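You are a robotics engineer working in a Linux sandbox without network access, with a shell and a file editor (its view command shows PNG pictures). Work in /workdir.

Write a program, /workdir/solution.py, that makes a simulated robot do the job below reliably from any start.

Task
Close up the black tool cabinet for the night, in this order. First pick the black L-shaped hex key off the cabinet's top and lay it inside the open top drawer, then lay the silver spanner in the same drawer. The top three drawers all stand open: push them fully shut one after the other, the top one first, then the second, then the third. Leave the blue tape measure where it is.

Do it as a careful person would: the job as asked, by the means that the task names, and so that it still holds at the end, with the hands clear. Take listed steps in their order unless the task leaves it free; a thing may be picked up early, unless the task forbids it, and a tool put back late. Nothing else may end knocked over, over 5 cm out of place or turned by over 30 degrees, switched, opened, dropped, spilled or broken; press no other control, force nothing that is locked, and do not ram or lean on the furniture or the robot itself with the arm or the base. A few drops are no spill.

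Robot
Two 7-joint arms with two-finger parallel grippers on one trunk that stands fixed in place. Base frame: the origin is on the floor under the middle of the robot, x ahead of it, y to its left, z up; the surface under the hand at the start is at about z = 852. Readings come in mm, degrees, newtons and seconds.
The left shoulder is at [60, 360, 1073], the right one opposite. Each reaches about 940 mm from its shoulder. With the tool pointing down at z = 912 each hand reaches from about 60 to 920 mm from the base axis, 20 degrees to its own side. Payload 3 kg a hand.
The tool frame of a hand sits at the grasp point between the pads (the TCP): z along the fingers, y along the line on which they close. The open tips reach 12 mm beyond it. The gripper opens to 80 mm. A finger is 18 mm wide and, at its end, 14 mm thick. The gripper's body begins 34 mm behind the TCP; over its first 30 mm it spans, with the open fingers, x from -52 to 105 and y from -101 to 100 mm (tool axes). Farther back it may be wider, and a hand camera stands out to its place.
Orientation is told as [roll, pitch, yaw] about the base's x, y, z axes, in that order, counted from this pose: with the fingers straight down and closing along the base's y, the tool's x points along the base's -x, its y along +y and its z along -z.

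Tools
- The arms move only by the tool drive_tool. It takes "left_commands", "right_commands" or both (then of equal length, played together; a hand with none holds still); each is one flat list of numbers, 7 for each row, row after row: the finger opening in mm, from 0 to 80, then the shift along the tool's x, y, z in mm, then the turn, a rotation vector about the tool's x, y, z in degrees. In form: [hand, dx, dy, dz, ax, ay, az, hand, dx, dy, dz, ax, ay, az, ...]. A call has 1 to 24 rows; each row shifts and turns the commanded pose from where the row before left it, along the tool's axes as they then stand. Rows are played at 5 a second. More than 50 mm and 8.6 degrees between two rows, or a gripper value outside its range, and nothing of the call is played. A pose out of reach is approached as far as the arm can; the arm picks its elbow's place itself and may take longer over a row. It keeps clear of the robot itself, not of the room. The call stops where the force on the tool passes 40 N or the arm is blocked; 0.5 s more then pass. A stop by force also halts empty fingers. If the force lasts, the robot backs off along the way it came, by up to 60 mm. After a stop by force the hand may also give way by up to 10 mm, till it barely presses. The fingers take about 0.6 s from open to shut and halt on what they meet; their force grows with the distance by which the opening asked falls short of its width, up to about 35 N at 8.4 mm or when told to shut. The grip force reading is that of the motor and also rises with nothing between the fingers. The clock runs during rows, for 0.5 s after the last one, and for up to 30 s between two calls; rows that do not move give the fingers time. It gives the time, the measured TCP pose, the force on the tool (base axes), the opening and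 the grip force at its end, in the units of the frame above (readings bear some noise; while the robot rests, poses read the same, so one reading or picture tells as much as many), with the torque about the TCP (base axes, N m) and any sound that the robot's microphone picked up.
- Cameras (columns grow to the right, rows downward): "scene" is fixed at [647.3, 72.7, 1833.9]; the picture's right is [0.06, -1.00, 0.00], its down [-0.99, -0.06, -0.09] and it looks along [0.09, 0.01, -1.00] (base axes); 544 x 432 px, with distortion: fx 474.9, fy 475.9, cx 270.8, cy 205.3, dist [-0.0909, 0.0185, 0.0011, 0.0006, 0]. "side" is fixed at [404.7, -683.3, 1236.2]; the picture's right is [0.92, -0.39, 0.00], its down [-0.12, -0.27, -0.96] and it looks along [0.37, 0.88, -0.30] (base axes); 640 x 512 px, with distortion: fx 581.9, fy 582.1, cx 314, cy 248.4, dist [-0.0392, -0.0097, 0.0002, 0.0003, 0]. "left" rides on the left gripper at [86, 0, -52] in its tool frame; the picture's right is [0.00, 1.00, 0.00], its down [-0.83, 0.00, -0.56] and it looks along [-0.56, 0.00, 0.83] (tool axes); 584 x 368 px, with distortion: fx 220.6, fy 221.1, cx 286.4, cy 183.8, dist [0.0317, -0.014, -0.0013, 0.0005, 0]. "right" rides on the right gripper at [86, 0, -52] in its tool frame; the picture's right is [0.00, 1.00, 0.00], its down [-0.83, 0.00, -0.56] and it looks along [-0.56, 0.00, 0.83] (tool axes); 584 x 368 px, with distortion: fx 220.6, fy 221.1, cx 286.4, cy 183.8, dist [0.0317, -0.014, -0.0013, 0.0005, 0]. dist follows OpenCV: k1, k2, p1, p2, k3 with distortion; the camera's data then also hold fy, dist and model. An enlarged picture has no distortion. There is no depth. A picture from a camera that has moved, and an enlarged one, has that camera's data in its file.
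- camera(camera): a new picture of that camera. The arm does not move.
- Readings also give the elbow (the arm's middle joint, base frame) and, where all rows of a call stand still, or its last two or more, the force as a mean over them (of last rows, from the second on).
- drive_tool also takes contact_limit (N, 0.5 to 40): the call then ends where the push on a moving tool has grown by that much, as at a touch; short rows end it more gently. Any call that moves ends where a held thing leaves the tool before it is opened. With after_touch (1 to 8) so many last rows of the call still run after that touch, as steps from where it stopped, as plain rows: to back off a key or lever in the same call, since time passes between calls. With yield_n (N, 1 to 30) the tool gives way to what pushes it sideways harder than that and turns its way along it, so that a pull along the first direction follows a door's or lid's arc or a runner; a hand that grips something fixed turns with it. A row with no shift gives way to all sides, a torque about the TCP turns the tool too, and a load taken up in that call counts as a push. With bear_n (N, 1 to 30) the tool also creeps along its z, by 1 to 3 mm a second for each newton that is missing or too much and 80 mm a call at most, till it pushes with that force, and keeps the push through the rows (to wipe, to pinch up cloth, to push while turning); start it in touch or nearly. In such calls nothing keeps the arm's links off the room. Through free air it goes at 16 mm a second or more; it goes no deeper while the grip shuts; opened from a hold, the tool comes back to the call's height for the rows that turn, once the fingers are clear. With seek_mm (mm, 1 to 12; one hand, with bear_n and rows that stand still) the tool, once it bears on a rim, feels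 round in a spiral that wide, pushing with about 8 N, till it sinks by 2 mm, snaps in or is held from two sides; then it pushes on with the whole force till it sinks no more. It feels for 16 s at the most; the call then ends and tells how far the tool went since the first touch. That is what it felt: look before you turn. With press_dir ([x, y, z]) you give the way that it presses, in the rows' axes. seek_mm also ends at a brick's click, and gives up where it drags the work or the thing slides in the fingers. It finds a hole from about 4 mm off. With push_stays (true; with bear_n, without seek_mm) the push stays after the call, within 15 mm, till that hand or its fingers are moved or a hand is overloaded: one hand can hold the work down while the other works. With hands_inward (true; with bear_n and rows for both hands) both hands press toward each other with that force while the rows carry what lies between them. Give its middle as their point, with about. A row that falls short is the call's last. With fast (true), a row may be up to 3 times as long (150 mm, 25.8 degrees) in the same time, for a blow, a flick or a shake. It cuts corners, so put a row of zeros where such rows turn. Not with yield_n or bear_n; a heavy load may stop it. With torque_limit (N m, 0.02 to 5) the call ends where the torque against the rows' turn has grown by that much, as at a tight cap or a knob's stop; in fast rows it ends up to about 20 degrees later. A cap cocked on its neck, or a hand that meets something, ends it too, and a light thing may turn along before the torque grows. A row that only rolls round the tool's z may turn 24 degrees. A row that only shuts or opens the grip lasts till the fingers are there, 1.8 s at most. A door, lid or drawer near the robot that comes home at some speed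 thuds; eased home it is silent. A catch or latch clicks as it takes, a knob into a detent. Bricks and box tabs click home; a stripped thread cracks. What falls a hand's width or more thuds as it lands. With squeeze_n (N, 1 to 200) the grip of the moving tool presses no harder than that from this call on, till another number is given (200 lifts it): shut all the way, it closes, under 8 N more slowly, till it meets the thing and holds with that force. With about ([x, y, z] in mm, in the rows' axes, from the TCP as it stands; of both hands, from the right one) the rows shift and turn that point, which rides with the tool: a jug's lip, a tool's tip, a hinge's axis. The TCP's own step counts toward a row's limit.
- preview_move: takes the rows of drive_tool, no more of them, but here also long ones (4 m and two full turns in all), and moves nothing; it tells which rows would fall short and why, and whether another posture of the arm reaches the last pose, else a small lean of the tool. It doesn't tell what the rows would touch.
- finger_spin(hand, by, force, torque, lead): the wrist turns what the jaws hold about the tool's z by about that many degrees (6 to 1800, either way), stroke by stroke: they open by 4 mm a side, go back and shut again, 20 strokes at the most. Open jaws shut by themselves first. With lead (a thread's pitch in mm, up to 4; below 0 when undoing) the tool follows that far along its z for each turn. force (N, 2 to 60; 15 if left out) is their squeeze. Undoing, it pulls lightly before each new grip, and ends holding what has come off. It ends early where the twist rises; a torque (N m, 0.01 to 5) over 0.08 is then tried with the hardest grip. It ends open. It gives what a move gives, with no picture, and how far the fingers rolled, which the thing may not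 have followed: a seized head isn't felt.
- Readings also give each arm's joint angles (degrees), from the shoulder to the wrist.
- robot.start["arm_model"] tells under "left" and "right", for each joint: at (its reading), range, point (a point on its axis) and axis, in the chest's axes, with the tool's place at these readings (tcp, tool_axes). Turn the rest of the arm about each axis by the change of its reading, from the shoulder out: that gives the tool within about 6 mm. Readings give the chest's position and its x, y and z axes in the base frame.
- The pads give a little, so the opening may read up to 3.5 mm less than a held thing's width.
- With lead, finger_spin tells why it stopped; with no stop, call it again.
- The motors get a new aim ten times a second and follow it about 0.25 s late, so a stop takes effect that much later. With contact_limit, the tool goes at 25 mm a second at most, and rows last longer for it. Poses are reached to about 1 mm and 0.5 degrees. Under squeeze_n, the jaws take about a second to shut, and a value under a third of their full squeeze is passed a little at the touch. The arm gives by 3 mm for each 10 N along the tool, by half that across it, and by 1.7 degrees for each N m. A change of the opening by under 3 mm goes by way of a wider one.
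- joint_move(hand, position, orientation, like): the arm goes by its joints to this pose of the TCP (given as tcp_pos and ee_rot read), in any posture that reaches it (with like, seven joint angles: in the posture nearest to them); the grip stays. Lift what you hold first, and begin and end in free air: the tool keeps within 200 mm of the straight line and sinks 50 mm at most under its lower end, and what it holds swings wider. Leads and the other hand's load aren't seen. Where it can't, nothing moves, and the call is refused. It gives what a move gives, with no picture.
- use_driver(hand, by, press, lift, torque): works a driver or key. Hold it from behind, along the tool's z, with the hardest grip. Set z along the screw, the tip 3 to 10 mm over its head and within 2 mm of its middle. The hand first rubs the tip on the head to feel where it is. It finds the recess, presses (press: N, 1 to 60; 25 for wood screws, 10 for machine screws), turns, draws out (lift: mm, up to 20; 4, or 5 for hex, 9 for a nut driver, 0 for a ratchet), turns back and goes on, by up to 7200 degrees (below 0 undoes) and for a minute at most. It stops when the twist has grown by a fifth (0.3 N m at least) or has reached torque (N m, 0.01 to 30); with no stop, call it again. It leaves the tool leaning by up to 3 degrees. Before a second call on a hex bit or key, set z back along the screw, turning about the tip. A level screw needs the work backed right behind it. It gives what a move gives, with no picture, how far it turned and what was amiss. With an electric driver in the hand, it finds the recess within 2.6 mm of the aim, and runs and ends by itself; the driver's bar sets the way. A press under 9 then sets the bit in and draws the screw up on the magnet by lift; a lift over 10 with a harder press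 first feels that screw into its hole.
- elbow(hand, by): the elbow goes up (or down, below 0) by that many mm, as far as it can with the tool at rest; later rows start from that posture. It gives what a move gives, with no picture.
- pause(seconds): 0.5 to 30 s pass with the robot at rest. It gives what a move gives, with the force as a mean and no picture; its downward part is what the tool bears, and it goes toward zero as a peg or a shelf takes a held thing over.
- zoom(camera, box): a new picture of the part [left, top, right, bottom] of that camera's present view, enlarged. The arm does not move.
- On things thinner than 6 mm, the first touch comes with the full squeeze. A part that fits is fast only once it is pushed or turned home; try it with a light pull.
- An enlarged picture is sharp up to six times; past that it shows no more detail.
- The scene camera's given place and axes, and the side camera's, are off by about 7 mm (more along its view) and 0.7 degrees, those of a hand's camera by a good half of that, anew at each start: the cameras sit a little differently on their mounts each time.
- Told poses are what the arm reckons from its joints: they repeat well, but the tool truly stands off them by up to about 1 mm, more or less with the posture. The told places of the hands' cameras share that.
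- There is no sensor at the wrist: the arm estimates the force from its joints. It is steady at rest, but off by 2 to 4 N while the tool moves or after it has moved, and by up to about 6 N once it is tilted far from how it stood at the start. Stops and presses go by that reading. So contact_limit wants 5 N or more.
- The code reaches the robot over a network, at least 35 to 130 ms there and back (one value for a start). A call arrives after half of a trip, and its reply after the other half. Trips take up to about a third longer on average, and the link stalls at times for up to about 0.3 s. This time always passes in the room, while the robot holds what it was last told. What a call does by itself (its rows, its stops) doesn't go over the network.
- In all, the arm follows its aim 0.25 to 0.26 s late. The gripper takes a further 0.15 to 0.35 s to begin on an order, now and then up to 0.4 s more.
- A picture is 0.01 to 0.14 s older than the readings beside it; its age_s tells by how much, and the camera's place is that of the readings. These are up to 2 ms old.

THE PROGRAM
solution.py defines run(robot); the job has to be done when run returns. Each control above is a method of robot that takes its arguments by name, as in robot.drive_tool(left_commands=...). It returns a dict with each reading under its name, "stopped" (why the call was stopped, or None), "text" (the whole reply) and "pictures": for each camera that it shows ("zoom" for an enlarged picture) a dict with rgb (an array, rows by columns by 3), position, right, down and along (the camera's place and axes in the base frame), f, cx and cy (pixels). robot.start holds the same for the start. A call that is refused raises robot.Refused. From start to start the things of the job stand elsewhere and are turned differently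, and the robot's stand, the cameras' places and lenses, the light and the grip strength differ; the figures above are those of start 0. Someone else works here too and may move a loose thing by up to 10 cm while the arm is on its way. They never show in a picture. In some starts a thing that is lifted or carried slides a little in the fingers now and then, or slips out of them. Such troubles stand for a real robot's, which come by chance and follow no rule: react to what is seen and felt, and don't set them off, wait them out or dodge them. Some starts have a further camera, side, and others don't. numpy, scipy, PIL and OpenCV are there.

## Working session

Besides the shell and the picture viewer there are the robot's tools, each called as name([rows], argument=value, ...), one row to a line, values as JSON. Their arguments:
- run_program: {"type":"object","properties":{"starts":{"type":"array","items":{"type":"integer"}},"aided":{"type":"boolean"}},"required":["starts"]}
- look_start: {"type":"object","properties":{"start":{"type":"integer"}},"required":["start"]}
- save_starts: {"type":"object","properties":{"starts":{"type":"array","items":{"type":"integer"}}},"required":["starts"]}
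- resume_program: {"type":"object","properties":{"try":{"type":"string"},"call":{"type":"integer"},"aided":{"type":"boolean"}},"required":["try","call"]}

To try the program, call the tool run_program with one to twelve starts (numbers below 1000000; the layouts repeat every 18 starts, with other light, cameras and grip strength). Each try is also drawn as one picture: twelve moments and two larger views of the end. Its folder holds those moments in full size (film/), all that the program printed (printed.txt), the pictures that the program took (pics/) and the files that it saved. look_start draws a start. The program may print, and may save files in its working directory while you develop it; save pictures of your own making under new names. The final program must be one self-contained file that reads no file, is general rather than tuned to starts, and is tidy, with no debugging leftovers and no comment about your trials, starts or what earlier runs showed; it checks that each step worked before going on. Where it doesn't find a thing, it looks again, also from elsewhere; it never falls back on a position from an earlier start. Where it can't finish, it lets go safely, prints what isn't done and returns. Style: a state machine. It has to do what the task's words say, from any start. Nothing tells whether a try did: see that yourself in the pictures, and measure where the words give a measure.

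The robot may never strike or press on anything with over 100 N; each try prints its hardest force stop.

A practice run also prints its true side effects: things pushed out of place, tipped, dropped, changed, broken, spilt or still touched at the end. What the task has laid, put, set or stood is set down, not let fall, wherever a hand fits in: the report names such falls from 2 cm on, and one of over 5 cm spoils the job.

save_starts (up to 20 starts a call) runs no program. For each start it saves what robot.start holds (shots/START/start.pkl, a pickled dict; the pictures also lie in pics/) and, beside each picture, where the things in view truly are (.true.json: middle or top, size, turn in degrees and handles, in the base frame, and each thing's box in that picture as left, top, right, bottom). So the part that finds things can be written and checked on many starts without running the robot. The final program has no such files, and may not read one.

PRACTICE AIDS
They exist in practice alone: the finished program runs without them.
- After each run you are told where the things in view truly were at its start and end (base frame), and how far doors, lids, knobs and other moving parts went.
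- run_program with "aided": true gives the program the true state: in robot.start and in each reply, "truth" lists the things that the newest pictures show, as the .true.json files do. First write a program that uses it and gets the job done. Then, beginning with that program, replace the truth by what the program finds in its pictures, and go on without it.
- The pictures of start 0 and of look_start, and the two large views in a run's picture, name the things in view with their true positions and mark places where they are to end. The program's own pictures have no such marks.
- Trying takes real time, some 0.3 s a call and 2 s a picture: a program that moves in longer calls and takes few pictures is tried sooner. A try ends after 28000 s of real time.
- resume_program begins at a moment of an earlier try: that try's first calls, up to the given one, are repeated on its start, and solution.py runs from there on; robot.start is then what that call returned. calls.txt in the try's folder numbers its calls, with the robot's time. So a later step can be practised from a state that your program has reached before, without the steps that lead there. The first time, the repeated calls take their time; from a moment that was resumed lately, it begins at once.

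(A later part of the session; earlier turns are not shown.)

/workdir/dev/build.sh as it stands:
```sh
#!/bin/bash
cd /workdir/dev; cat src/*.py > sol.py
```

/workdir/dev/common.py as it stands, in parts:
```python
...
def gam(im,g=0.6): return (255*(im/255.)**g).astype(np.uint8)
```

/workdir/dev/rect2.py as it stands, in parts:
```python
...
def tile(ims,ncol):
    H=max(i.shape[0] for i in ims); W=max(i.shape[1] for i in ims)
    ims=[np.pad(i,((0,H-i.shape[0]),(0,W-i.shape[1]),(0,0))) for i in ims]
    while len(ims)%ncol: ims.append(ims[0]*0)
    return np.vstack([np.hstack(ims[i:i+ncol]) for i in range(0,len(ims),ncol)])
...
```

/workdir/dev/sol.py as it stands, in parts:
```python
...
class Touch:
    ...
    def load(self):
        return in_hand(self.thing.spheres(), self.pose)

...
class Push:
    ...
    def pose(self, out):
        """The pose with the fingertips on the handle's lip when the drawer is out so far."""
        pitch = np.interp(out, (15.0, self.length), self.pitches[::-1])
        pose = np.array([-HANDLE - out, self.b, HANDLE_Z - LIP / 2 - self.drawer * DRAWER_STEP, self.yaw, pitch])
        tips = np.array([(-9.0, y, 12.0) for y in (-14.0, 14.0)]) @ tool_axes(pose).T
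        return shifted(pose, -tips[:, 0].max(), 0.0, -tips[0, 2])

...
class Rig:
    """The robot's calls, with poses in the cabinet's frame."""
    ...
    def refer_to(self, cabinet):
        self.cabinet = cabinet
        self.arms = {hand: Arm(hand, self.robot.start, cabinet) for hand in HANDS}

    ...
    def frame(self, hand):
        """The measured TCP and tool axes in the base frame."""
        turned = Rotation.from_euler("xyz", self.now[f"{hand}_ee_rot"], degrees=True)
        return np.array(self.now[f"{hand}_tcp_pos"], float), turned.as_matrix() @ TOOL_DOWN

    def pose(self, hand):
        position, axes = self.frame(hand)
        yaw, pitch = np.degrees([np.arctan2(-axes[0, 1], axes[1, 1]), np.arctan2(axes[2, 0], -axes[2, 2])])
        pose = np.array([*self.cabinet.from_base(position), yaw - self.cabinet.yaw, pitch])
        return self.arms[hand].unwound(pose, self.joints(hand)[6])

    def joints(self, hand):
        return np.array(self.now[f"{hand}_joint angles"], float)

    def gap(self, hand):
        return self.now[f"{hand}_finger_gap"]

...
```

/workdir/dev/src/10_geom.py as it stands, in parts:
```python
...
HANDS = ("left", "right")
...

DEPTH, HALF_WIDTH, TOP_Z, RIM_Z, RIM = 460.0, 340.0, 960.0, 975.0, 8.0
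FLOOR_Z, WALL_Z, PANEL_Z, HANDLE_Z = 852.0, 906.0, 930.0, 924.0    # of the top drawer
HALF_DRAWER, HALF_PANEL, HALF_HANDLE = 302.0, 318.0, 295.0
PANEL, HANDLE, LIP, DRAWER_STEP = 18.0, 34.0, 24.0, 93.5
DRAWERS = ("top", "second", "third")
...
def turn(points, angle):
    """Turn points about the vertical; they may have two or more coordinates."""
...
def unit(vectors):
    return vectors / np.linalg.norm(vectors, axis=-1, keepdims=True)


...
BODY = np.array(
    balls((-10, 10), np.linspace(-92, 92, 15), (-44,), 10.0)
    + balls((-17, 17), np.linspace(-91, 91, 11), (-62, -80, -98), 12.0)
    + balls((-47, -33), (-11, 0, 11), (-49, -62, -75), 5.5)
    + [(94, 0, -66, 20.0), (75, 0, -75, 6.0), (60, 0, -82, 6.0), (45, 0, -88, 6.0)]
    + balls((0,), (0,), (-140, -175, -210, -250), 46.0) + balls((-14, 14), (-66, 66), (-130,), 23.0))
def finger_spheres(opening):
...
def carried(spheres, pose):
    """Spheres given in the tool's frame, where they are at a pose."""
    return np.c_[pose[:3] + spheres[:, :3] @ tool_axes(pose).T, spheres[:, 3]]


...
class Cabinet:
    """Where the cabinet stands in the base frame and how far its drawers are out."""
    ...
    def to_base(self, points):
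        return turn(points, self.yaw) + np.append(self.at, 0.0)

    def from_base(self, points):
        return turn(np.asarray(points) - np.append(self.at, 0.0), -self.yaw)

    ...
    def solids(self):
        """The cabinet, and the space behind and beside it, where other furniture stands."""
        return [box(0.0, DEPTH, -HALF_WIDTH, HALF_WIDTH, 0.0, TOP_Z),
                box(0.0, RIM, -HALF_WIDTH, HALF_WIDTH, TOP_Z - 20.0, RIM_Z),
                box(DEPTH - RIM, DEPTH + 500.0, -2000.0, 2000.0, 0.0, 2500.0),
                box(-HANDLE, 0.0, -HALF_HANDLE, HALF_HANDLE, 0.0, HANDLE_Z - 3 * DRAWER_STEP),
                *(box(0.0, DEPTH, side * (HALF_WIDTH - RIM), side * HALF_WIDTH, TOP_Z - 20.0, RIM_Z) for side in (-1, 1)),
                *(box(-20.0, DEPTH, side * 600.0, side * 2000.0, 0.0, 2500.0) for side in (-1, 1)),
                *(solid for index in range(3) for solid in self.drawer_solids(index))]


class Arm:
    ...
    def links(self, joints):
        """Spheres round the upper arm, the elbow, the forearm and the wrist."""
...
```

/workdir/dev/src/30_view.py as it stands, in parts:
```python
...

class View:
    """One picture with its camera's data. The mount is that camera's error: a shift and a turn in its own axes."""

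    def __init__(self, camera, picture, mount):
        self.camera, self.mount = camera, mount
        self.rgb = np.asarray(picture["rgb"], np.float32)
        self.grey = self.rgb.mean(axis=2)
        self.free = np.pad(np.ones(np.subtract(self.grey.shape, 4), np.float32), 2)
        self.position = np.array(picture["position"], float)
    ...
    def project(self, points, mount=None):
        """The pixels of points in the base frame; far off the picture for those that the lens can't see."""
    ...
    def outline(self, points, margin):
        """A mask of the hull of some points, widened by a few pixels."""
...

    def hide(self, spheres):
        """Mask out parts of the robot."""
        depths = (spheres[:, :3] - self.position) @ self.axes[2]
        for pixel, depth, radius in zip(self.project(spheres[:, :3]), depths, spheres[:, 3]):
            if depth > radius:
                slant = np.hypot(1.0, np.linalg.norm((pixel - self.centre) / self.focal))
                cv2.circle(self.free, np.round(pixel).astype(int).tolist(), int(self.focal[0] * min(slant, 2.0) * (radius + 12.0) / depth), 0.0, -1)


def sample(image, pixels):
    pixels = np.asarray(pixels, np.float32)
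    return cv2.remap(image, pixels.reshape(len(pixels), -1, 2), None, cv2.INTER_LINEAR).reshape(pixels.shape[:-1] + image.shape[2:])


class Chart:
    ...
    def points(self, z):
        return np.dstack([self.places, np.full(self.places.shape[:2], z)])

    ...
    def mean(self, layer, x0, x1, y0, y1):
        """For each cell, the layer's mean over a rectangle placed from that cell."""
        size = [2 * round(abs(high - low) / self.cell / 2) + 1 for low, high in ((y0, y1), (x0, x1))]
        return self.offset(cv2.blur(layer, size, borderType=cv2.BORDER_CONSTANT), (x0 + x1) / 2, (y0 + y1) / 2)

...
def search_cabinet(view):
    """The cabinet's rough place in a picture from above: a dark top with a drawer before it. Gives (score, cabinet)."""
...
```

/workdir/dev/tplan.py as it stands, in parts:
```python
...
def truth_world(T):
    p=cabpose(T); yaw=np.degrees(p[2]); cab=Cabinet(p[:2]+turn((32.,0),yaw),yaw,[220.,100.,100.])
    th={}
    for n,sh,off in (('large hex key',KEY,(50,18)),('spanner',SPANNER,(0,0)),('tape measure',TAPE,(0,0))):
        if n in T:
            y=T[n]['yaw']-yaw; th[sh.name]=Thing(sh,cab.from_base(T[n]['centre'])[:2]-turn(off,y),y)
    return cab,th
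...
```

```bash
cd /workdir/dev; python3 - <<'E'
s=open('src/10_geom.py').read()
s=s.replace("460.0, 340.0, 960.0, 975.0, 8.0","460.0, 340.0, 960.0, 970.0, 10.0").replace("852.0, 906.0, 930.0, 924.0","852.0, 909.0, 930.0, 924.0").replace("302.0, 318.0, 295.0","303.0, 318.0, 295.0").replace("18.0, 34.0, 24.0, 93.5","19.5, 32.5, 24.0, 93.5")
s=s.replace("TOP_Z - 20.0, RIM_Z)","TOP_Z - 20.0, RIM_Z + 3.0)")
open('src/10_geom.py','w').write(s)
s=open('tplan.py').read().replace("(32.,0)","(30.5,0)"); open('tplan.py','w').write(s)
s=open('src/30_view.py').read()
s=s.replace('''    def hide(self, spheres):''','''    def show_fingers(self, position, axes, gap):
        """Note where the camera's own fingers are: they hide things, and when wide open their edges are landmarks."""
        for side in (-1.0, 1.0):
            self.free *= 1.0 - self.outline(position + ((FINGER_HULL + (0.0, gap / 2, 0.0)) * (1.0, side, 1.0)) @ axes.T, 3)
        if gap > 70.0:
            edges = np.concatenate([cut(*edge, 4.0) for edge in FINGER_EDGES + (0.0, gap / 2, 0.0)])
            self.fingers = position + np.r_[edges[:, ::-1], edges * (1.0, -1.0, 1.0)] @ axes.T

    def hide(self, spheres):''')
s=s.replace('''class View:''','''FINGER_HULL = np.array([(x, y, z) for x in (-11.0, 11.0) for y, z in ((-1, 13), (15, 13), (-1, -7), (33, -24), (40, -40), (8, -40))])
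FINGER_EDGES = np.array([[(9.0, 8.9, 7.6), (9.0, 9.0, -4.3)], [(6.1, 7.7, -5.2), (-7.5, 8.0, -5.0)],
                         [(9.0, 13.7, -4.2), (9.0, 13.6, 7.7)], [(10.0, 24.5, -21.1), (10.0, 15.5, -7.8)],
                         [(-10.0, 8.9, -6.1), (-10.0, 13.8, -15.7)]])


def cut(start, end, length=40.0):
    """A straight edge in short pieces, each with its two ends."""
    stops = np.linspace(start, end, max(1, int(np.linalg.norm(np.subtract(end, start)[:3]) / length)) + 1)
    return np.stack([stops[:-1], stops[1:]], axis=1)


class View:''')
open('src/30_view.py','w').write(s)
E
cat > src/32_survey.py <<'E'
def measure_opening(view, cabinet, index):
    """How far a drawer is out at most, where its dark inside ends in the bright handle; None if that is out of sight."""
    eye, z = cabinet.from_base(view.position), HANDLE_Z + 3.0 - index * DRAWER_STEP
    over_a, over_z = (-HANDLE, HANDLE_Z) if index else (0.0, RIM_Z)
    hidden = max(0.0, eye[0] + (over_a - eye[0]) * (eye[2] - z) / (eye[2] - over_z), key=lambda a: -a)
    outs = np.arange(8.0 - hidden, 440.0)
    pixels = view.project(cabinet.to_base(np.stack(np.broadcast_arrays(-outs[:, None], np.arange(-280.0, 281.0, 5.0), z), axis=-1)))
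    seen = sample(view.free, pixels) > 0.99
    light = np.ma.median(np.ma.array(np.log(sample(view.grey, pixels) + 8.0), mask=~seen), axis=1).filled(np.nan)
    light[seen.sum(axis=1) < 15] = np.nan
    rise = np.r_[light[8:] - light[:-8], np.full(8, np.nan)]
    for i in range(len(outs) - 8):
        if np.isnan(rise[i]):
            return None
        if i == 12 and light[i] > np.percentile(np.log(view.grey + 8.0), 10) + 0.9:
            return outs[i]
        if rise[i] > 0.6:
            return outs[i + np.nanargmax(np.diff(light[i:i + 16]))] + 3.0
    return None


class Survey:
    """Fits the cabinet's place, its top drawer's opening and the cameras' mounts to the edges in the pictures."""

    SPREAD = np.array([80.0, 80.0, 6.0, 80.0, 4.0, 4.0, 9.0, 0.45, 0.45, 0.45] + [2.5, 2.5, 5.0, 0.25, 0.25, 0.25] * 2)
    MOUNTS = {"scene": slice(4, 10), "left": slice(10, 16), "right": slice(16, 22)}
    BLEED = 0.27                          # pixels by which a bright side spreads into a dark one

    def __init__(self):
        self.state, self.guess, self.marks = np.zeros(22), np.zeros(22), []

    def mount(self, camera):
        return self.state[self.MOUNTS[camera]]

    def begin(self, cabinet):
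        self.guess[:4] = *cabinet.at, cabinet.yaw, cabinet.out[0]
        self.state[:], self.marks = self.guess, []

    def cabinet(self):
        return Cabinet(self.state[:2].copy(), self.state[2], [self.state[3], 0.0, 0.0])

    def edges(self, view, with_drawer):
        """The cabinet's edges in sight, each with its brighter side to the right; the fourth number marks those on the drawer."""
        (a, b, z), out, lines = self.cabinet().from_base(view.position), self.state[3], []
        if view.camera == "scene":
            lines += [(DEPTH - a, (DEPTH, -330.0), (DEPTH, 330.0), RIM_Z - 1.0),
                      (325.0 + b, (10.0, -HALF_WIDTH), (DEPTH - 10.0, -HALF_WIDTH), RIM_Z - 1.0),
                      (325.0 - b, (DEPTH - 10.0, HALF_WIDTH), (10.0, HALF_WIDTH), RIM_Z - 1.0)]
        else:
            near, far, wide, steep = RIM + 1.0, DEPTH - RIM - 1.0, HALF_WIDTH - RIM - 1.0, 0.3 * (z - TOP_Z)
            lines += [(a - near - steep, (near, -320.0), (near, 320.0), TOP_Z), (far - a - steep, (far, 320.0), (far, -320.0), TOP_Z),
                      (wide - b - steep, (20.0, wide), (440.0, wide), TOP_Z), (wide + b - steep, (440.0, -wide), (20.0, -wide), TOP_Z)]
        inner = -10.0 - max(a, 0.0) * (RIM_Z - WALL_Z) / (z - RIM_Z)
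        if with_drawer and inner > 70.0 - out:
            lines += [(290.0 - b, (inner, HALF_DRAWER), (30.0 - out, HALF_DRAWER), WALL_Z),
                      (290.0 + b, (30.0 - out, -HALF_DRAWER), (inner, -HALF_DRAWER), WALL_Z)]
        pieces = [cut((*start, height, 0.0), (*end, height, 0.0)) for sight, start, end, height in lines if sight > 0.0]
        if with_drawer and inner > 10.0 - out:
            height = PANEL_Z if a > -out else HANDLE_Z
            pieces.append(cut((2.5, 290.0, height, 1.0), (2.5, -290.0, height, 1.0)))
        return np.concatenate(pieces)

    @staticmethod
    def placed(points, state):
        """Points in the base frame: those of the fingers are so already, the cabinet's have four numbers."""
        if points.shape[-1] == 3:
            return points
        return turn(points[..., :3] - points[..., 3:] * (state[3], 0.0, 0.0), state[2]) + (*state[:2], 0.0)

    def across(self, view, points, normals):
        """Where points lie in the picture, measured along their normals, and how that changes with the state."""
        def at(state):
            return (view.project(self.placed(points, state), state[self.MOUNTS[view.camera]]) * normals).sum(axis=1)

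        here, slopes = at(self.state), np.zeros((len(points), len(self.state)))
        for i in np.r_[0:4, self.MOUNTS[view.camera]]:
            slopes[:, i] = (at(self.state + 0.01 * np.eye(len(self.state))[i]) - here) / 0.01
        return here, slopes

    def match(self, view, pieces, ranges):
        """Find edges in a picture, after trying all changes of the state in the given ranges; gives how many pieces were found."""
        ends = self.placed(pieces, self.state)
        pixels = view.project(ends[:, :1] + np.linspace(0.05, 0.95, 10)[:, None] * np.diff(ends, axis=1))
        runs = pixels[:, -1] - pixels[:, 0]
        normals = unit(np.c_[-runs[:, 1], runs[:, 0]] + 1e-9)
        offsets = np.arange(-40.0, 40.1, 0.5)
        grid = pixels[:, :, None] + offsets[:, None] * normals[:, None, None]
        profile = cv2.GaussianBlur(sample(view.grey, grid).mean(axis=1), (7, 1), 1.2)
        free = sample(view.free if pieces.shape[-1] == 4 else np.ones_like(view.free), grid).min(axis=1)
        slope = np.gradient(profile, axis=1) * (cv2.erode(free, np.ones((1, 9))) > 0.99) * (np.linalg.norm(runs, axis=1) > 4.0)[:, None]
        contrast = slope / (profile + 8.0)
        here, slopes = self.across(view, pieces.mean(axis=1), normals)
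        changes = np.array(list(itertools.product(*(np.linspace(-reach, reach, count) for reach, count in ranges.values()))))
        tried = np.clip(np.round(2.0 * changes @ slopes[:, list(ranges)].T).astype(int) + 80, 7, 153)
        rows = np.arange(len(pieces))
        support = cv2.GaussianBlur(np.clip(contrast, -0.02, 0.1).astype(np.float32), (13, 1), 2.5)
        window = tried[support[rows, tried].sum(axis=1).argmax()][:, None] + np.arange(-6, 7)
        peak = window[rows, slope[rows[:, None], window].argmax(axis=1)]
        before, top, after = (slope[rows, peak + step] for step in (-1, 0, 1))
        found = (contrast[rows, peak] > 0.035) & (top > before) & (top >= after) & (before > 0.0) & (after > 0.0)
        offset = offsets[peak] + 0.25 * (before - after) / np.minimum(before - 2.0 * top + after, -1e-6)
        self.marks.append((view, pieces.mean(axis=1)[found], normals[found], (here + offset + self.BLEED)[found]))
        return int(found.sum())

    def solve(self):
        """Fit the state to all marks, heeding stray ones less and less."""
        measured = [self.across(view, points, normals) for view, points, normals, _ in self.marks if len(points)]
        if not measured:
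            return
        here, slopes = (np.concatenate(part) for part in zip(*measured))
        lack = np.concatenate([targets for *_, targets in self.marks]) - here
        spread = np.concatenate([np.hypot(0.5, (points.shape[1] == 4) * 2.0 * np.linalg.norm(part[:, :2], axis=1))
                                 for (_, points, *_), (_, part) in zip((mark for mark in self.marks if len(mark[1])), measured)])
        weights = spread ** -2.0
        for tolerance in (6.0, 3.0, 1.5, 1.0, 0.7, 0.7, 0.7):
            system = slopes.T @ (weights[:, None] * slopes) + np.diag(self.SPREAD ** -2.0)
            change = np.linalg.solve(system, slopes.T @ (weights * lack) + (self.guess - self.state) / self.SPREAD ** 2)
            weights = spread ** -2.0 / (1.0 + ((lack - slopes @ change) / (tolerance * spread)) ** 2) ** 2
        self.state += change
        self.doubt = np.sqrt(np.diag(np.linalg.inv(system)))

    def add(self, view, leeway, with_drawer=False):
        """Take in a picture in which the cabinet may be off by the leeway."""
        first, kept = self.MOUNTS[view.camera].start, len(self.marks)
        for share in (1.0, 0.15):
            del self.marks[kept:]
            if len(view.fingers):
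                self.match(view, view.fingers, {first: (8.0 * share, 21), first + 1: (8.0 * share, 21), first + 2: (17.0 * share, 21)})
                if share == 1.0:
                    self.solve()
            ranges = {0: (leeway * share, 21), 1: (leeway * share, 21), 2: (0.06 * leeway * share, 7)}
            if with_drawer:
                ranges[3] = (0.5 * leeway * share, 9)
            self.match(view, self.edges(view, with_drawer), ranges)
            self.solve()


E
./build.sh; cat > tsee.py <<'E'
from tplan import *
def mkview(pic,cam,now,start,survey):
    v=View(cam,pic,survey.mount(cam))
    rig=Rig(type('R',(),dict(start=start))); rig.now=now; rig.refer_to(Cabinet(np.zeros(2),0.))
    for h in HANDS:
        if h!=cam: v.hide(np.r_[rig.arms[h].links(rig.joints(h)),carried(np.r_[BODY,finger_spheres(rig.gap(h))],rig.pose(h))])
        else: v.show_fingers(*rig.frame(h),rig.gap(h))
    return v
def cerr(c,cab): return np.r_[cab.from_base([*c.at,0])[:2],c.yaw-cab.yaw,c.out[0]-220].round(1)
if __name__=='__main__':
    M=pickle.load(open('mounts2.pkl','rb'))
    for s in range(int(sys.argv[1]),58,2):
        d,T=load(s); cab,th=truth_world(T); t0=time.time(); S=Survey(); v=mkview(d['pictures']['scene'],'scene',d,d,S); sc,c=search_cabinet(v)
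        o=measure_opening(v,c,0); c.out[0]=o or 220.; S.begin(c); S.add(v,15.,True); e0=cerr(S.cabinet(),cab)
        for h in HANDS: S.add(mkview(d['pictures'][h],h,d,d,S),35.,True)
        print(s,f'{sc:.1f}',o and round(o),e0,cerr(S.cabinet(),cab),S.doubt[:4].round(1),[len(m[1]) for m in S.marks],[np.abs(S.mount(h)-M[s,h][0])[:3].max().round(1).item() for h in HANDS],f'{time.time()-t0:.1f}s')
E
python3 tsee.py 0 > /tmp/a.txt & python3 tsee.py 1 > /tmp/b.txt; wait; cat /tmp/a.txt /tmp/b.txt
```

```text
0 4.2 214 [18.8 -3.1 -0.2  9.1] [ 3.5 -1.  -0.1  3.6] [2.2 1.6 0.1 1.7] [36, 25, 31, 23, 27] [0.2, 0.2] 2.5s
2 5.1 207 [ 0.4 -6.6 -0.1 -4.3] [-1.3 -0.7 -0.1 -1.5] [1.8 0.9 0.1 1.5] [52, 26, 42, 20, 43] [0.2, 0.3] 2.5s
4 3.6 226 [10.6 -4.1  0.5 -2.1] [-1.5 -1.9  0.1 -1.1] [2.7 1.3 0.2 2.2] [30, 24, 0, 26, 41] [0.2, 0.3] 2.4s
6 5.6 221 [ -4.9 -12.6  -0.6  -5. ] [-2.6  2.1 -0.1 -2.8] [2.1 1.6 0.2 1.5] [51, 19, 33, 19, 19] [0.2, 0.6] 2.5s
8 5.5 216 [ 7.6 -0.9 -0.2 10.6] [16.1 -3.7 -0.5  7.3] [3.  2.5 0.3 2.6] [55, 26, 29, 24, 20] [1.1, 0.7] 2.4s
10 5.7 222 [ 0.8 14.3  0.6 -0.4] [-1.2 -0.6  0.1 -1.7] [2.  1.4 0.2 1.6] [45, 26, 19, 23, 45] [0.2, 0.2] 2.5s
12 4.3 216 [ 1.1 -1.2  0.2  2.9] [ 0.8 -1.2  0.1  0.9] [2.1 1.2 0.2 1.6] [36, 23, 14, 20, 43] [0.2, 0.2] 2.4s
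14 4.3 206 [-13.7  -7.6   0.8 -12.1] [-9.7  0.1  0.3 -8.1] [3.1 1.3 0.2 2.5] [33, 25, 0, 26, 40] [0.2, 0.5] 2.3s
16 5.1 210 [  4.2   6.9   0.7 -11.1] [-12.7  -2.1  -0.1 -11.8] [2.  1.  0.2 1.7] [44, 26, 44, 26, 31] [0.5, 0.7] 2.1s
18 5.4 212 [ 7.3 -4.4 -0.3 -5.1] [ 0.   0.4  0.1 -6.8] [2.8 2.2 0.2 1.9] [58, 20, 33, 24, 36] [0.2, 0.3] 1.9s
20 4.8 219 [-19.3  21.7   0.5   1.2] [ 3.  -1.4 -0.1  3.7] [2.3 1.1 0.2 2. ] [51, 24, 19, 17, 29] [0.2, 0.3] 2.0s
22 5.1 227 [ 5.3 -3.7 -0.1  9.9] [ 3.1 -1.3  0.   2.9] [3.  1.  0.2 2.5] [47, 26, 30, 26, 32] [0.3, 0.2] 1.9s
24 3.6 213 [ 4.3 -1.   0.1 -3.8] [ 1.4 -2.  -0.2 -9.7] [2.6 2.1 0.2 2.5] [28, 26, 28, 21, 21] [0.5, 0.4] 2.0s
26 5.4 214 [ 9.6 -2.9  0.3  9.4] [ 3.3 -2.6  0.1  2.6] [2.4 1.5 0.2 1.6] [56, 20, 30, 22, 23] [0.1, 0.3] 1.9s
28 4.9 210 [ -3.9  -1.5  -0.7 -13. ] [-10.6   1.1  -0.7 -12.2] [2.3 1.9 0.3 1.9] [35, 25, 14, 20, 24] [0.7, 0.6] 2.0s
30 5.3 211 [ 15.6  -5.1  -0.3 -10.7] [-4.5 -4.1 -0.5 -5.2] [4.1 2.  0.3 3.3] [38, 26, 0, 19, 27] [0.3, 0.4] 2.1s
32 5.0 221 [-2.3  0.   0.8  2.3] [ 2.4 -2.9 -0.   2.3] [2.3 1.2 0.2 1.7] [49, 26, 1, 26, 38] [8.2, 0.3] 2.1s
34 4.1 201 [-7.1 -4.6  0.6 -2.1] [-1.5 -1.5  0.1 -1.1] [1.9 0.8 0.1 1.6] [38, 24, 42, 26, 39] [0.1, 0.5] 2.0s
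36 5.2 208 [-5.3  0.8 -0.2 -6.6] [-0.5 -1.5  0.1 -6.6] [2.3 2.  0.2 1.7] [48, 26, 31, 23, 26] [0.2, 0.2] 2.1s
38 4.2 207 [-11.7  10.3   0.4  -1.6] [-3.1 -0.3  0.2 -2.3] [2.7 1.1 0.2 2.3] [31, 25, 17, 23, 40] [0.4, 0.3] 1.9s
40 4.8 210 [11.6 -0.5 -1.1  2. ] [ 0.3 -0.4 -0.1  0.6] [1.9 0.9 0.1 1.6] [40, 26, 34, 26, 36] [0.2, 0.3] 1.9s
42 3.7 216 [ 0.3 -0.3  0.1 -7.5] [-0.6  1.1  0.  -0.5] [3.2 2.1 0.2 2.8] [31, 25, 31, 20, 17] [0.3, 0.3] 1.8s
44 4.6 218 [20.2 -2.8  0.2 -4.2] [-0.4  2.5  0.1 -0.6] [3.5 2.4 0.2 3.1] [32, 25, 20, 20, 26] [0.3, 0.4] 1.7s
46 4.7 209 [ 4.3 -8.8 -0.  -6. ] [-5.9 -1.8 -0.1 -5.6] [1.9 1.  0.2 1.6] [44, 26, 22, 25, 29] [0.3, 0.7] 1.8s
48 4.5 214 [ 17.4  -9.6   0.1 -10.6] [-2.4 -2.  -0.2 -1.7] [2.8 0.9 0.2 2.7] [39, 24, 37, 17, 32] [0.6, 0.6] 1.8s
50 5.6 219 [-2.  -5.7  0.1 -6.4] [  0.5  -1.5   0.1 -14.9] [2.2 0.9 0.1 2. ] [44, 26, 31, 26, 36] [0.2, 0.3] 1.9s
52 5.5 212 [-5.7 -4.5  0.  -1.3] [-1.4 -1.   0.1 -1.3] [1.8 1.  0.2 1.4] [46, 25, 15, 26, 36] [0.2, 0.2] 1.8s
54 5.0 214 [  7.9  -3.1   0.7 -13.1] [-2.8  1.5  0.2 -3.7] [3.  2.  0.2 2.4] [42, 26, 32, 25, 37] [0.3, 0.3] 2.0s
56 4.0 215 [  7.1 -16.5  -0.6   2.1] [ 3.8 -4.1 -0.3  1.9] [2.2 1.5 0.2 1.8] [32, 24, 9, 22, 45] [6.8, 1.0] 1.7s
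1 4.4 197 [-16.5   6.9  -0.8 -16.3] [ -0.4   0.1  -0.2 -12.5] [2.4 0.9 0.2 2.5] [31, 26, 32, 26, 33] [0.3, 0.3] 2.6s
3 5.9 220 [  8.  -14.5   0.3  -3.1] [-4.6 -0.8  0.1 -4.6] [1.9 1.6 0.2 1.6] [60, 26, 2, 26, 32] [0.3, 0.2] 2.4s
5 4.8 215 [-8.8  4.1 -1.  -1.4] [ -0.8   1.5  -0.3 -13.5] [2.7 2.4 0.2 2. ] [39, 19, 10, 25, 30] [0.2, 0.2] 2.5s
7 5.0 227 [ 0.6 -8.6  0.1  2. ] [ 1.  -1.4  0.1  0.6] [2.1 1.7 0.2 1.7] [46, 23, 18, 22, 31] [0.3, 0.2] 2.5s
9 6.1 213 [ 2.2  4.2 -0.4  2.1] [ 1.9 -1.4 -0.1  1.6] [1.9 1.2 0.2 1.4] [50, 26, 2, 26, 44] [0.4, 0.3] 2.6s
11 3.8 205 [-0.  -3.1  0.2 -6.1] [-3.9 -1.   0.1 -3.1] [2.3 0.9 0.2 1.8] [24, 25, 27, 26, 36] [0.3, 0.4] 2.4s
13 5.1 217 [ 7.2 -8.6  0.   2.3] [1.2 0.2 0.1 0.6] [2.4 1.5 0.2 1.9] [45, 26, 25, 25, 8] [0.2, 0.1] 2.4s
15 4.1 211 [ 6.6 -4.1 -0.   1. ] [-0.3 -1.3 -0.2 -0.7] [3.4 1.1 0.2 2.8] [27, 26, 13, 17, 31] [0.2, 0.3] 2.4s
17 5.1 211 [-0.4  4.2  0.   2.7] [ 2.7 -0.5  0.1  2.1] [2.2 1.6 0.2 1.4] [49, 24, 18, 24, 32] [0.6, 0.2] 2.2s
19 4.4 215 [-6.3  3.  -0.1 -6.3] [-0.4 -0.5  0.  -0.2] [2.2 0.9 0.1 1.9] [36, 26, 48, 26, 43] [0.2, 0.3] 2.0s
21 5.7 219 [8.  3.1 0.  9.4] [5.4 0.7 0.  4.7] [2.5 1.1 0.2 2.1] [50, 26, 33, 22, 25] [0.2, 0.1] 1.8s
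23 4.3 216 [ 0.6 -2.   0.3 -9.7] [ -1.7  -1.9   0.  -15.7] [2.2 2.  0.2 2. ] [39, 21, 12, 22, 28] [0.5, 0.2] 1.9s
25 5.0 216 [19.4 -3.1  0.3 10.7] [4.9 3.4 0.1 3.9] [2.7 1.7 0.2 1.9] [48, 18, 23, 25, 33] [0.2, 0.2] 2.1s
27 5.5 213 [ 16.5   2.1   0.3 -12. ] [-7.2 -0.9  0.1 -5.2] [2.7 1.3 0.2 2.1] [45, 25, 31, 23, 26] [0.4, 0.7] 1.9s
29 3.5 197 [ -9.6  -2.2   0.3 -13.9] [ 2.4 -2.2  0.1  2. ] [2.2 0.8 0.1 1.9] [28, 25, 35, 26, 38] [0.2, 0.4] 2.0s
31 5.1 212 [ 0.3 -8.5 -0.4  2.2] [ 0.4 -0.7 -0.2  0.6] [1.9 1.1 0.2 1.4] [44, 22, 37, 26, 22] [0.4, 0.3] 2.1s
33 4.9 210 [ 4.3  9.4  0.2 -4.3] [-0.7 -0.7  0.  -2.2] [4.9 2.  0.2 4.7] [40, 25, 0, 21, 33] [0.2, 0.2] 2.2s
35 5.3 206 [ 5.5 -9.7 -0.3 -1.6] [-3.2 -4.6  0.  -3. ] [2.  1.4 0.1 1.3] [41, 25, 22, 22, 32] [0.5, 0.3] 2.0s
37 4.5 221 [ 9.8 -5.5  0.5 -5.8] [-4.2 -0.3  0.1 -4. ] [2.1 1.2 0.2 1.8] [36, 26, 30, 26, 35] [0.2, 0.3] 2.0s
39 5.0 214 [19.4 -8.8  0.5  7.5] [ 6.7 -3.9 -0.1  3.6] [3.  1.7 0.2 2.6] [42, 26, 3, 26, 42] [0.3, 0.8] 2.2s
41 5.9 215 [-3.9 -5.8 -0.3  2.3] [ 2.  -0.3 -0.   2. ] [1.4 1.6 0.2 1.4] [48, 21, 8, 21, 32] [0.2, 0.2] 1.8s
43 4.6 210 [-10.9   4.8   0.6  -0.1] [ 1.  -0.2  0.1  0.4] [2.4 1.7 0.2 1.7] [41, 24, 22, 24, 31] [0.2, 0.2] 1.8s
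45 5.2 205 [-4.2  1.2 -0.2 -8.3] [-5.2 -1.5 -0.2 -4.2] [2.5 1.2 0.3 2.1] [38, 25, 12, 25, 32] [0.5, 0.4] 1.7s
47 3.4 218 [  5.4 -12.2   0.4   0.4] [-0.5 -0.5  0.  -0.3] [2.2 1.1 0.2 1.9] [23, 23, 13, 26, 43] [0.3, 0.3] 1.7s
49 5.3 202 [ -7.5  -6.1  -0.3 -12.4] [-3.3 -1.2 -0.2 -3.9] [2.  0.8 0.2 1.9] [48, 23, 27, 22, 35] [0.6, 0.4] 1.8s
51 4.3 211 [12.6 -8.8  0.4 -2.5] [ 1.9 -0.1  0.2  1.2] [3.3 1.3 0.2 2.7] [32, 26, 24, 18, 32] [0.2, 0.2] 1.9s
53 4.6 216 [  6.7 -16.2  -0.5   0.6] [-1.7 -3.9 -0.1 -2. ] [3.3 2.  0.2 2.6] [38, 21, 21, 23, 31] [0.4, 0.3] 1.9s
55 5.1 212 [ 8.6  4.5 -0.9 -7.1] [-1.3 -1.6 -0.2 -1.8] [3.2 1.3 0.2 2.5] [39, 26, 3, 25, 45] [8.0, 0.4] 2.0s
57 5.5 211 [ 5.4 -5.2  0.   3.6] [-5.1 -0.3  0.1 -4.8] [2.  1.  0.2 1.7] [46, 26, 24, 23, 43] [0.3, 0.3] 1.7s
```

```bash
cd /workdir/dev; rm -f m1.png; python3 - <<'E'
from tsee import *
from rect2 import tile
M=pickle.load(open('mounts2.pkl','rb'))
def strip(s,cam,a0,a1,z,marks):
    d,T=load(s); cab,th=truth_world(T); v=View(cam,d['pictures'][cam],M[s,cam][0])
    A,B=np.meshgrid(np.arange(a0,a1,.5),np.arange(-340,340,2.5),indexing='ij')
    im=gam(sample(v.rgb,v.project(cab.to_base(np.dstack([A,B,A*0+z])))),.5)[:,:,::-1].copy()
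    for m in marks: cv2.line(im,(0,int((m-a0)*2)),(14,int((m-a0)*2)),(0,255,255),1); cv2.line(im,(258,int((m-a0)*2)),(272,int((m-a0)*2)),(0,255,255),1)
    cv2.putText(im,f'{s} {cam} a{cab.from_base(v.position)[0]:.0f}',(20,14),0,.45,(0,255,0),1); return im
ims=[strip(s,c,-270,-180,928,(-250,-217.5,-200.5)) for s in (50,23,5,1,16,8) for c in ('scene','left','right')]
ims+=[strip(s,c,415,505,969 if c=='scene' else 960,(460,449)) for s in (8,14,16,28,27,39) for c in ('scene','left','right')]
cv2.imwrite('m1.png',tile(ims,6))
E
```

```text
(no output)
```

View /workdir/dev/m1.png

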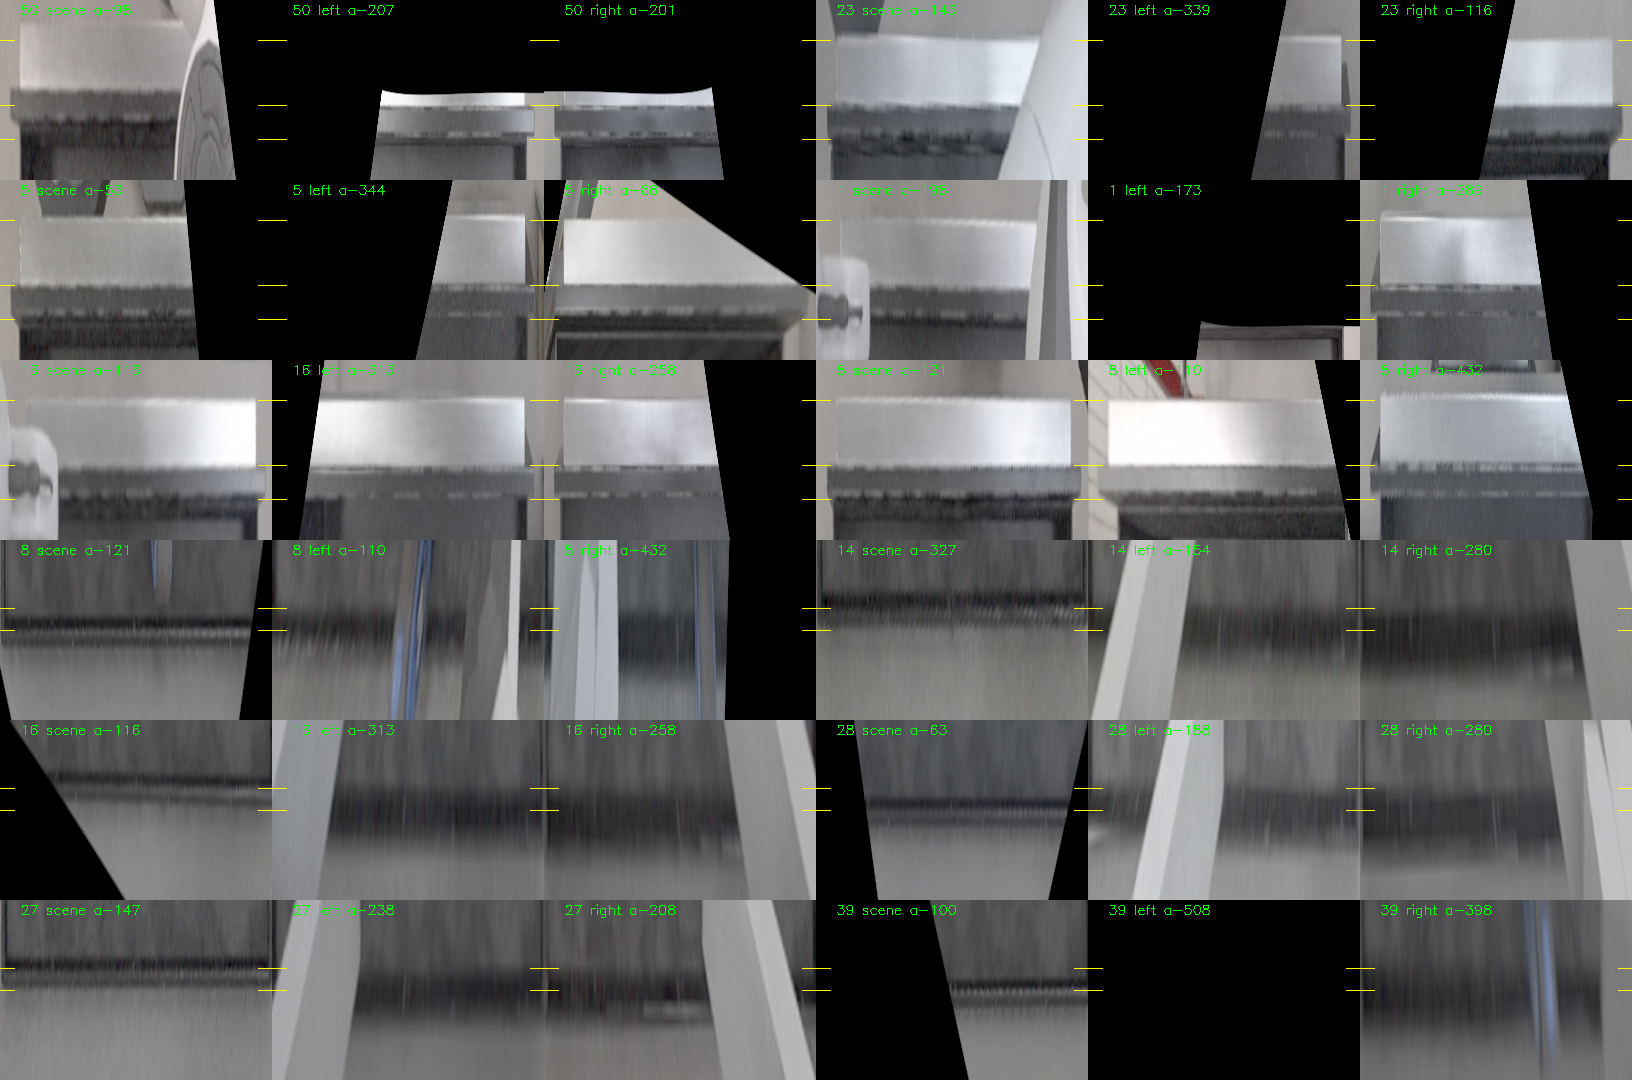

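```bash
cd /workdir/dev; python3 - <<'E'
from tsee import *
P=pickle.load(open('../runs/003_start0/pics.pkl','rb')); d,T=load(0); cab,th=truth_world(T)
S=Survey(); S.SPREAD=S.SPREAD.copy(); S.SPREAD[:4]=.5,.5,.03,.5; S.begin(cab); V={}
for i in (3,4,5,6,11,16,22,23,24,15,7,17,9,19,20):
    p=P[i]; V[i]=mkview(p['pic'],p['cam'],p['now'],d,S)
    if i not in(9,19): S.add(V[i],3.,i in(3,4,5,22,23,24)); print(i,[len(m[1]) for m in S.marks[-2:]],S.mount(p['cam']).round(2))
def prof(i,axis,rng,lo,hi,z):
    v=V[i]; t=np.arange(*rng,.25); u=np.linspace(lo,hi,30); A,B=np.meshgrid(t,u,indexing='ij')
    pts=np.dstack([A,B,A*0+z] if axis==0 else [B,A,A*0+z]); px=v.project(cab.to_base(pts)); ok=(sample(v.free,px)>.99).all(0)
    if ok.sum()<5: return
    g=sample(v.grey,px)[:,ok].mean(1); s=np.gradient(cv2.GaussianBlur(g[:,None],(1,9),2)[:,0])*4
    pk=[(t[k].item(),round(float(s[k]),1)) for k in range(1,len(s)-1) if abs(s[k])>1.5 and abs(s[k])>=abs(s[k-1]) and abs(s[k])>abs(s[k+1])]
    e=cab.from_base(v.position); print(i,'eye',e.round(),'axis',axis,'z',z,pk)
for i in V:
    e=cab.from_base(V[i].position)
    prof(i,1,(315,400),max(20,e[0]-100),min(440,e[0]+200),960)
    prof(i,0,(-60,25),max(-300,e[1]-150),min(300,e[1]+150),960)
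    if i in (3,4,5,22,23,24,16,19,20): prof(i,0,(-265,-185),max(-280,e[1]-150),min(280,e[1]+150),930)
E
```

```text
3 [17, 9] [ 1.79 -1.28 -2.05  0.07  0.02 -0.07]
4 [26, 20] [-1.88  0.82  4.46 -0.14 -0.21 -0.25]
5 [16, 18] [-1.72  0.66  4.22 -0.17 -0.18 -0.25]
6 [26, 15] [-2.03  0.76  4.35 -0.17 -0.15 -0.28]
11 [26, 0] [-1.75  0.81  4.3  -0.16 -0.19 -0.19]
16 [26, 10] [-1.7   0.82  4.33 -0.16 -0.19 -0.19]
22 [16, 13] [ 4.79  2.97 10.43 -0.13 -0.08 -0.09]
23 [26, 22] [ 2.2   1.34  6.01  0.03 -0.16 -0.05]
24 [23, 13] [ 1.45  1.    6.35  0.01 -0.02 -0.23]
15 [26, 7] [-1.77  0.81  4.32 -0.16 -0.17 -0.2 ]
7 [7, 2] [-1.77  0.81  4.32 -0.16 -0.17 -0.2 ]
17 [2, 2] [-1.78  0.81  4.32 -0.16 -0.17 -0.21]
20 [16, 0] [-1.8   0.79  4.34 -0.16 -0.17 -0.21]
3 eye [  23.  209. 1205.] axis 1 z 960 [(326.25, -1.6), (330.5, -6.3), (336.5, 10.2), (341.75, -5.7), (344.75, -4.1), (357.5, 1.9), (359.75, -1.7), (389.0, 7.3)]
3 eye [  23.  209. 1205.] axis 0 z 960 [(0.5, 6.2), (8.0, -10.1), (10.5, 6.7)]
3 eye [  23.  209. 1205.] axis 0 z 930 [(-248.0, 8.5), (-217.0, -20.5), (-202.5, -7.2), (-187.0, 4.0)]
4 eye [-145.  160. 1183.] axis 1 z 960 [(330.0, -7.2), (338.75, 7.2), (347.25, 7.9)]
4 eye [-145.  160. 1183.] axis 0 z 960 [(-12.0, 4.1), (-6.75, -3.6), (-3.5, 2.8), (-0.75, -2.8), (7.0, 9.7), (10.75, -4.1), (16.5, -2.1)]
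5 eye [ -74.  244. 1182.] axis 0 z 960 [(-6.25, 3.2), (-3.0, -4.1), (4.0, 12.0), (6.25, -4.3), (13.0, -2.1)]
5 eye [ -74.  244. 1182.] axis 0 z 930 [(-248.0, 3.9), (-216.5, -21.0), (-205.25, 4.6), (-201.75, -11.7), (-192.25, 4.8), (-189.25, -3.2)]
6 eye [  34.  217. 1122.] axis 1 z 960 [(330.25, -7.9), (339.0, 9.9), (342.5, -3.0), (349.5, 7.7), (398.0, -1.7)]
16 eye [ 166.   29. 1129.] axis 0 z 960 [(-7.75, 13.4), (-4.25, -6.7), (0.5, -9.7), (11.5, 8.9), (16.75, -2.3)]
16 eye [ 166.   29. 1129.] axis 0 z 930 [(-244.5, 15.9), (-215.5, -17.1), (-202.0, -8.2)]
22 eye [ -74.  125. 1181.] axis 0 z 960 [(-53.5, 4.7), (-51.0, -3.0), (-47.5, -1.7), (-7.5, -4.5), (3.0, 15.0), (4.75, -4.0)]
22 eye [ -74.  125. 1181.] axis 0 z 930 [(-250.0, -2.7), (-248.5, 2.0), (-219.75, 2.0), (-217.25, -25.4), (-206.0, 5.8), (-202.5, -12.8), (-192.5, 9.3), (-189.5, -6.1)]
23 eye [-146.   40. 1181.] axis 1 z 960 [(330.25, -4.9), (344.5, 6.7), (353.5, 10.7), (378.25, -4.9), (383.0, -3.6), (393.75, 3.5), (398.25, 3.6)]
23 eye [-146.   40. 1181.] axis 0 z 960 [(-3.5, 4.7), (-1.75, -5.1), (7.0, 14.2), (9.25, -6.8)]
24 eye [ -74.  -44. 1182.] axis 1 z 960 [(331.0, -4.3), (348.5, 4.2), (357.75, 7.7), (368.75, -1.6)]
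24 eye [ -74.  -44. 1182.] axis 0 z 960 [(-45.75, -1.6), (-6.0, -5.0), (5.0, 26.2), (7.25, -9.4), (13.5, -2.4)]
24 eye [ -74.  -44. 1182.] axis 0 z 930 [(-247.5, 49.8), (-220.75, -2.5), (-216.25, -68.1), (-205.0, 8.4), (-202.5, -17.0), (-191.5, 16.4), (-188.75, -11.5)]
15 eye [  91.   51. 1148.] axis 0 z 960 [(-3.5, -3.3), (0.0, 2.3), (4.75, -12.0), (11.0, 8.9)]
7 eye [  33.  217. 1046.] axis 1 z 960 [(323.75, -1.5), (326.75, -1.6), (329.5, -5.7), (345.25, 9.8), (352.25, 2.1), (355.25, 3.9), (357.5, 2.0), (361.25, 1.7), (372.5, 1.6), (376.5, -2.0), (390.25, 2.0), (396.25, 1.6)]
9 eye [-155.  142. 1056.] axis 1 z 960 [(329.25, -4.5), (351.0, 3.6), (361.0, 4.1)]
9 eye [-155.  142. 1056.] axis 0 z 960 [(-11.0, 3.7), (-9.0, -3.7), (16.0, 6.3), (22.75, 2.1)]
19 eye [ -41.    7. 1064.] axis 0 z 930 [(-246.25, 1.6), (-217.25, -22.4), (-206.25, 2.5), (-201.75, -7.1)]
20 eye [ -40.    7. 1064.] axis 0 z 930 [(-246.75, 23.7), (-217.0, -30.7), (-203.25, -9.7)]
```

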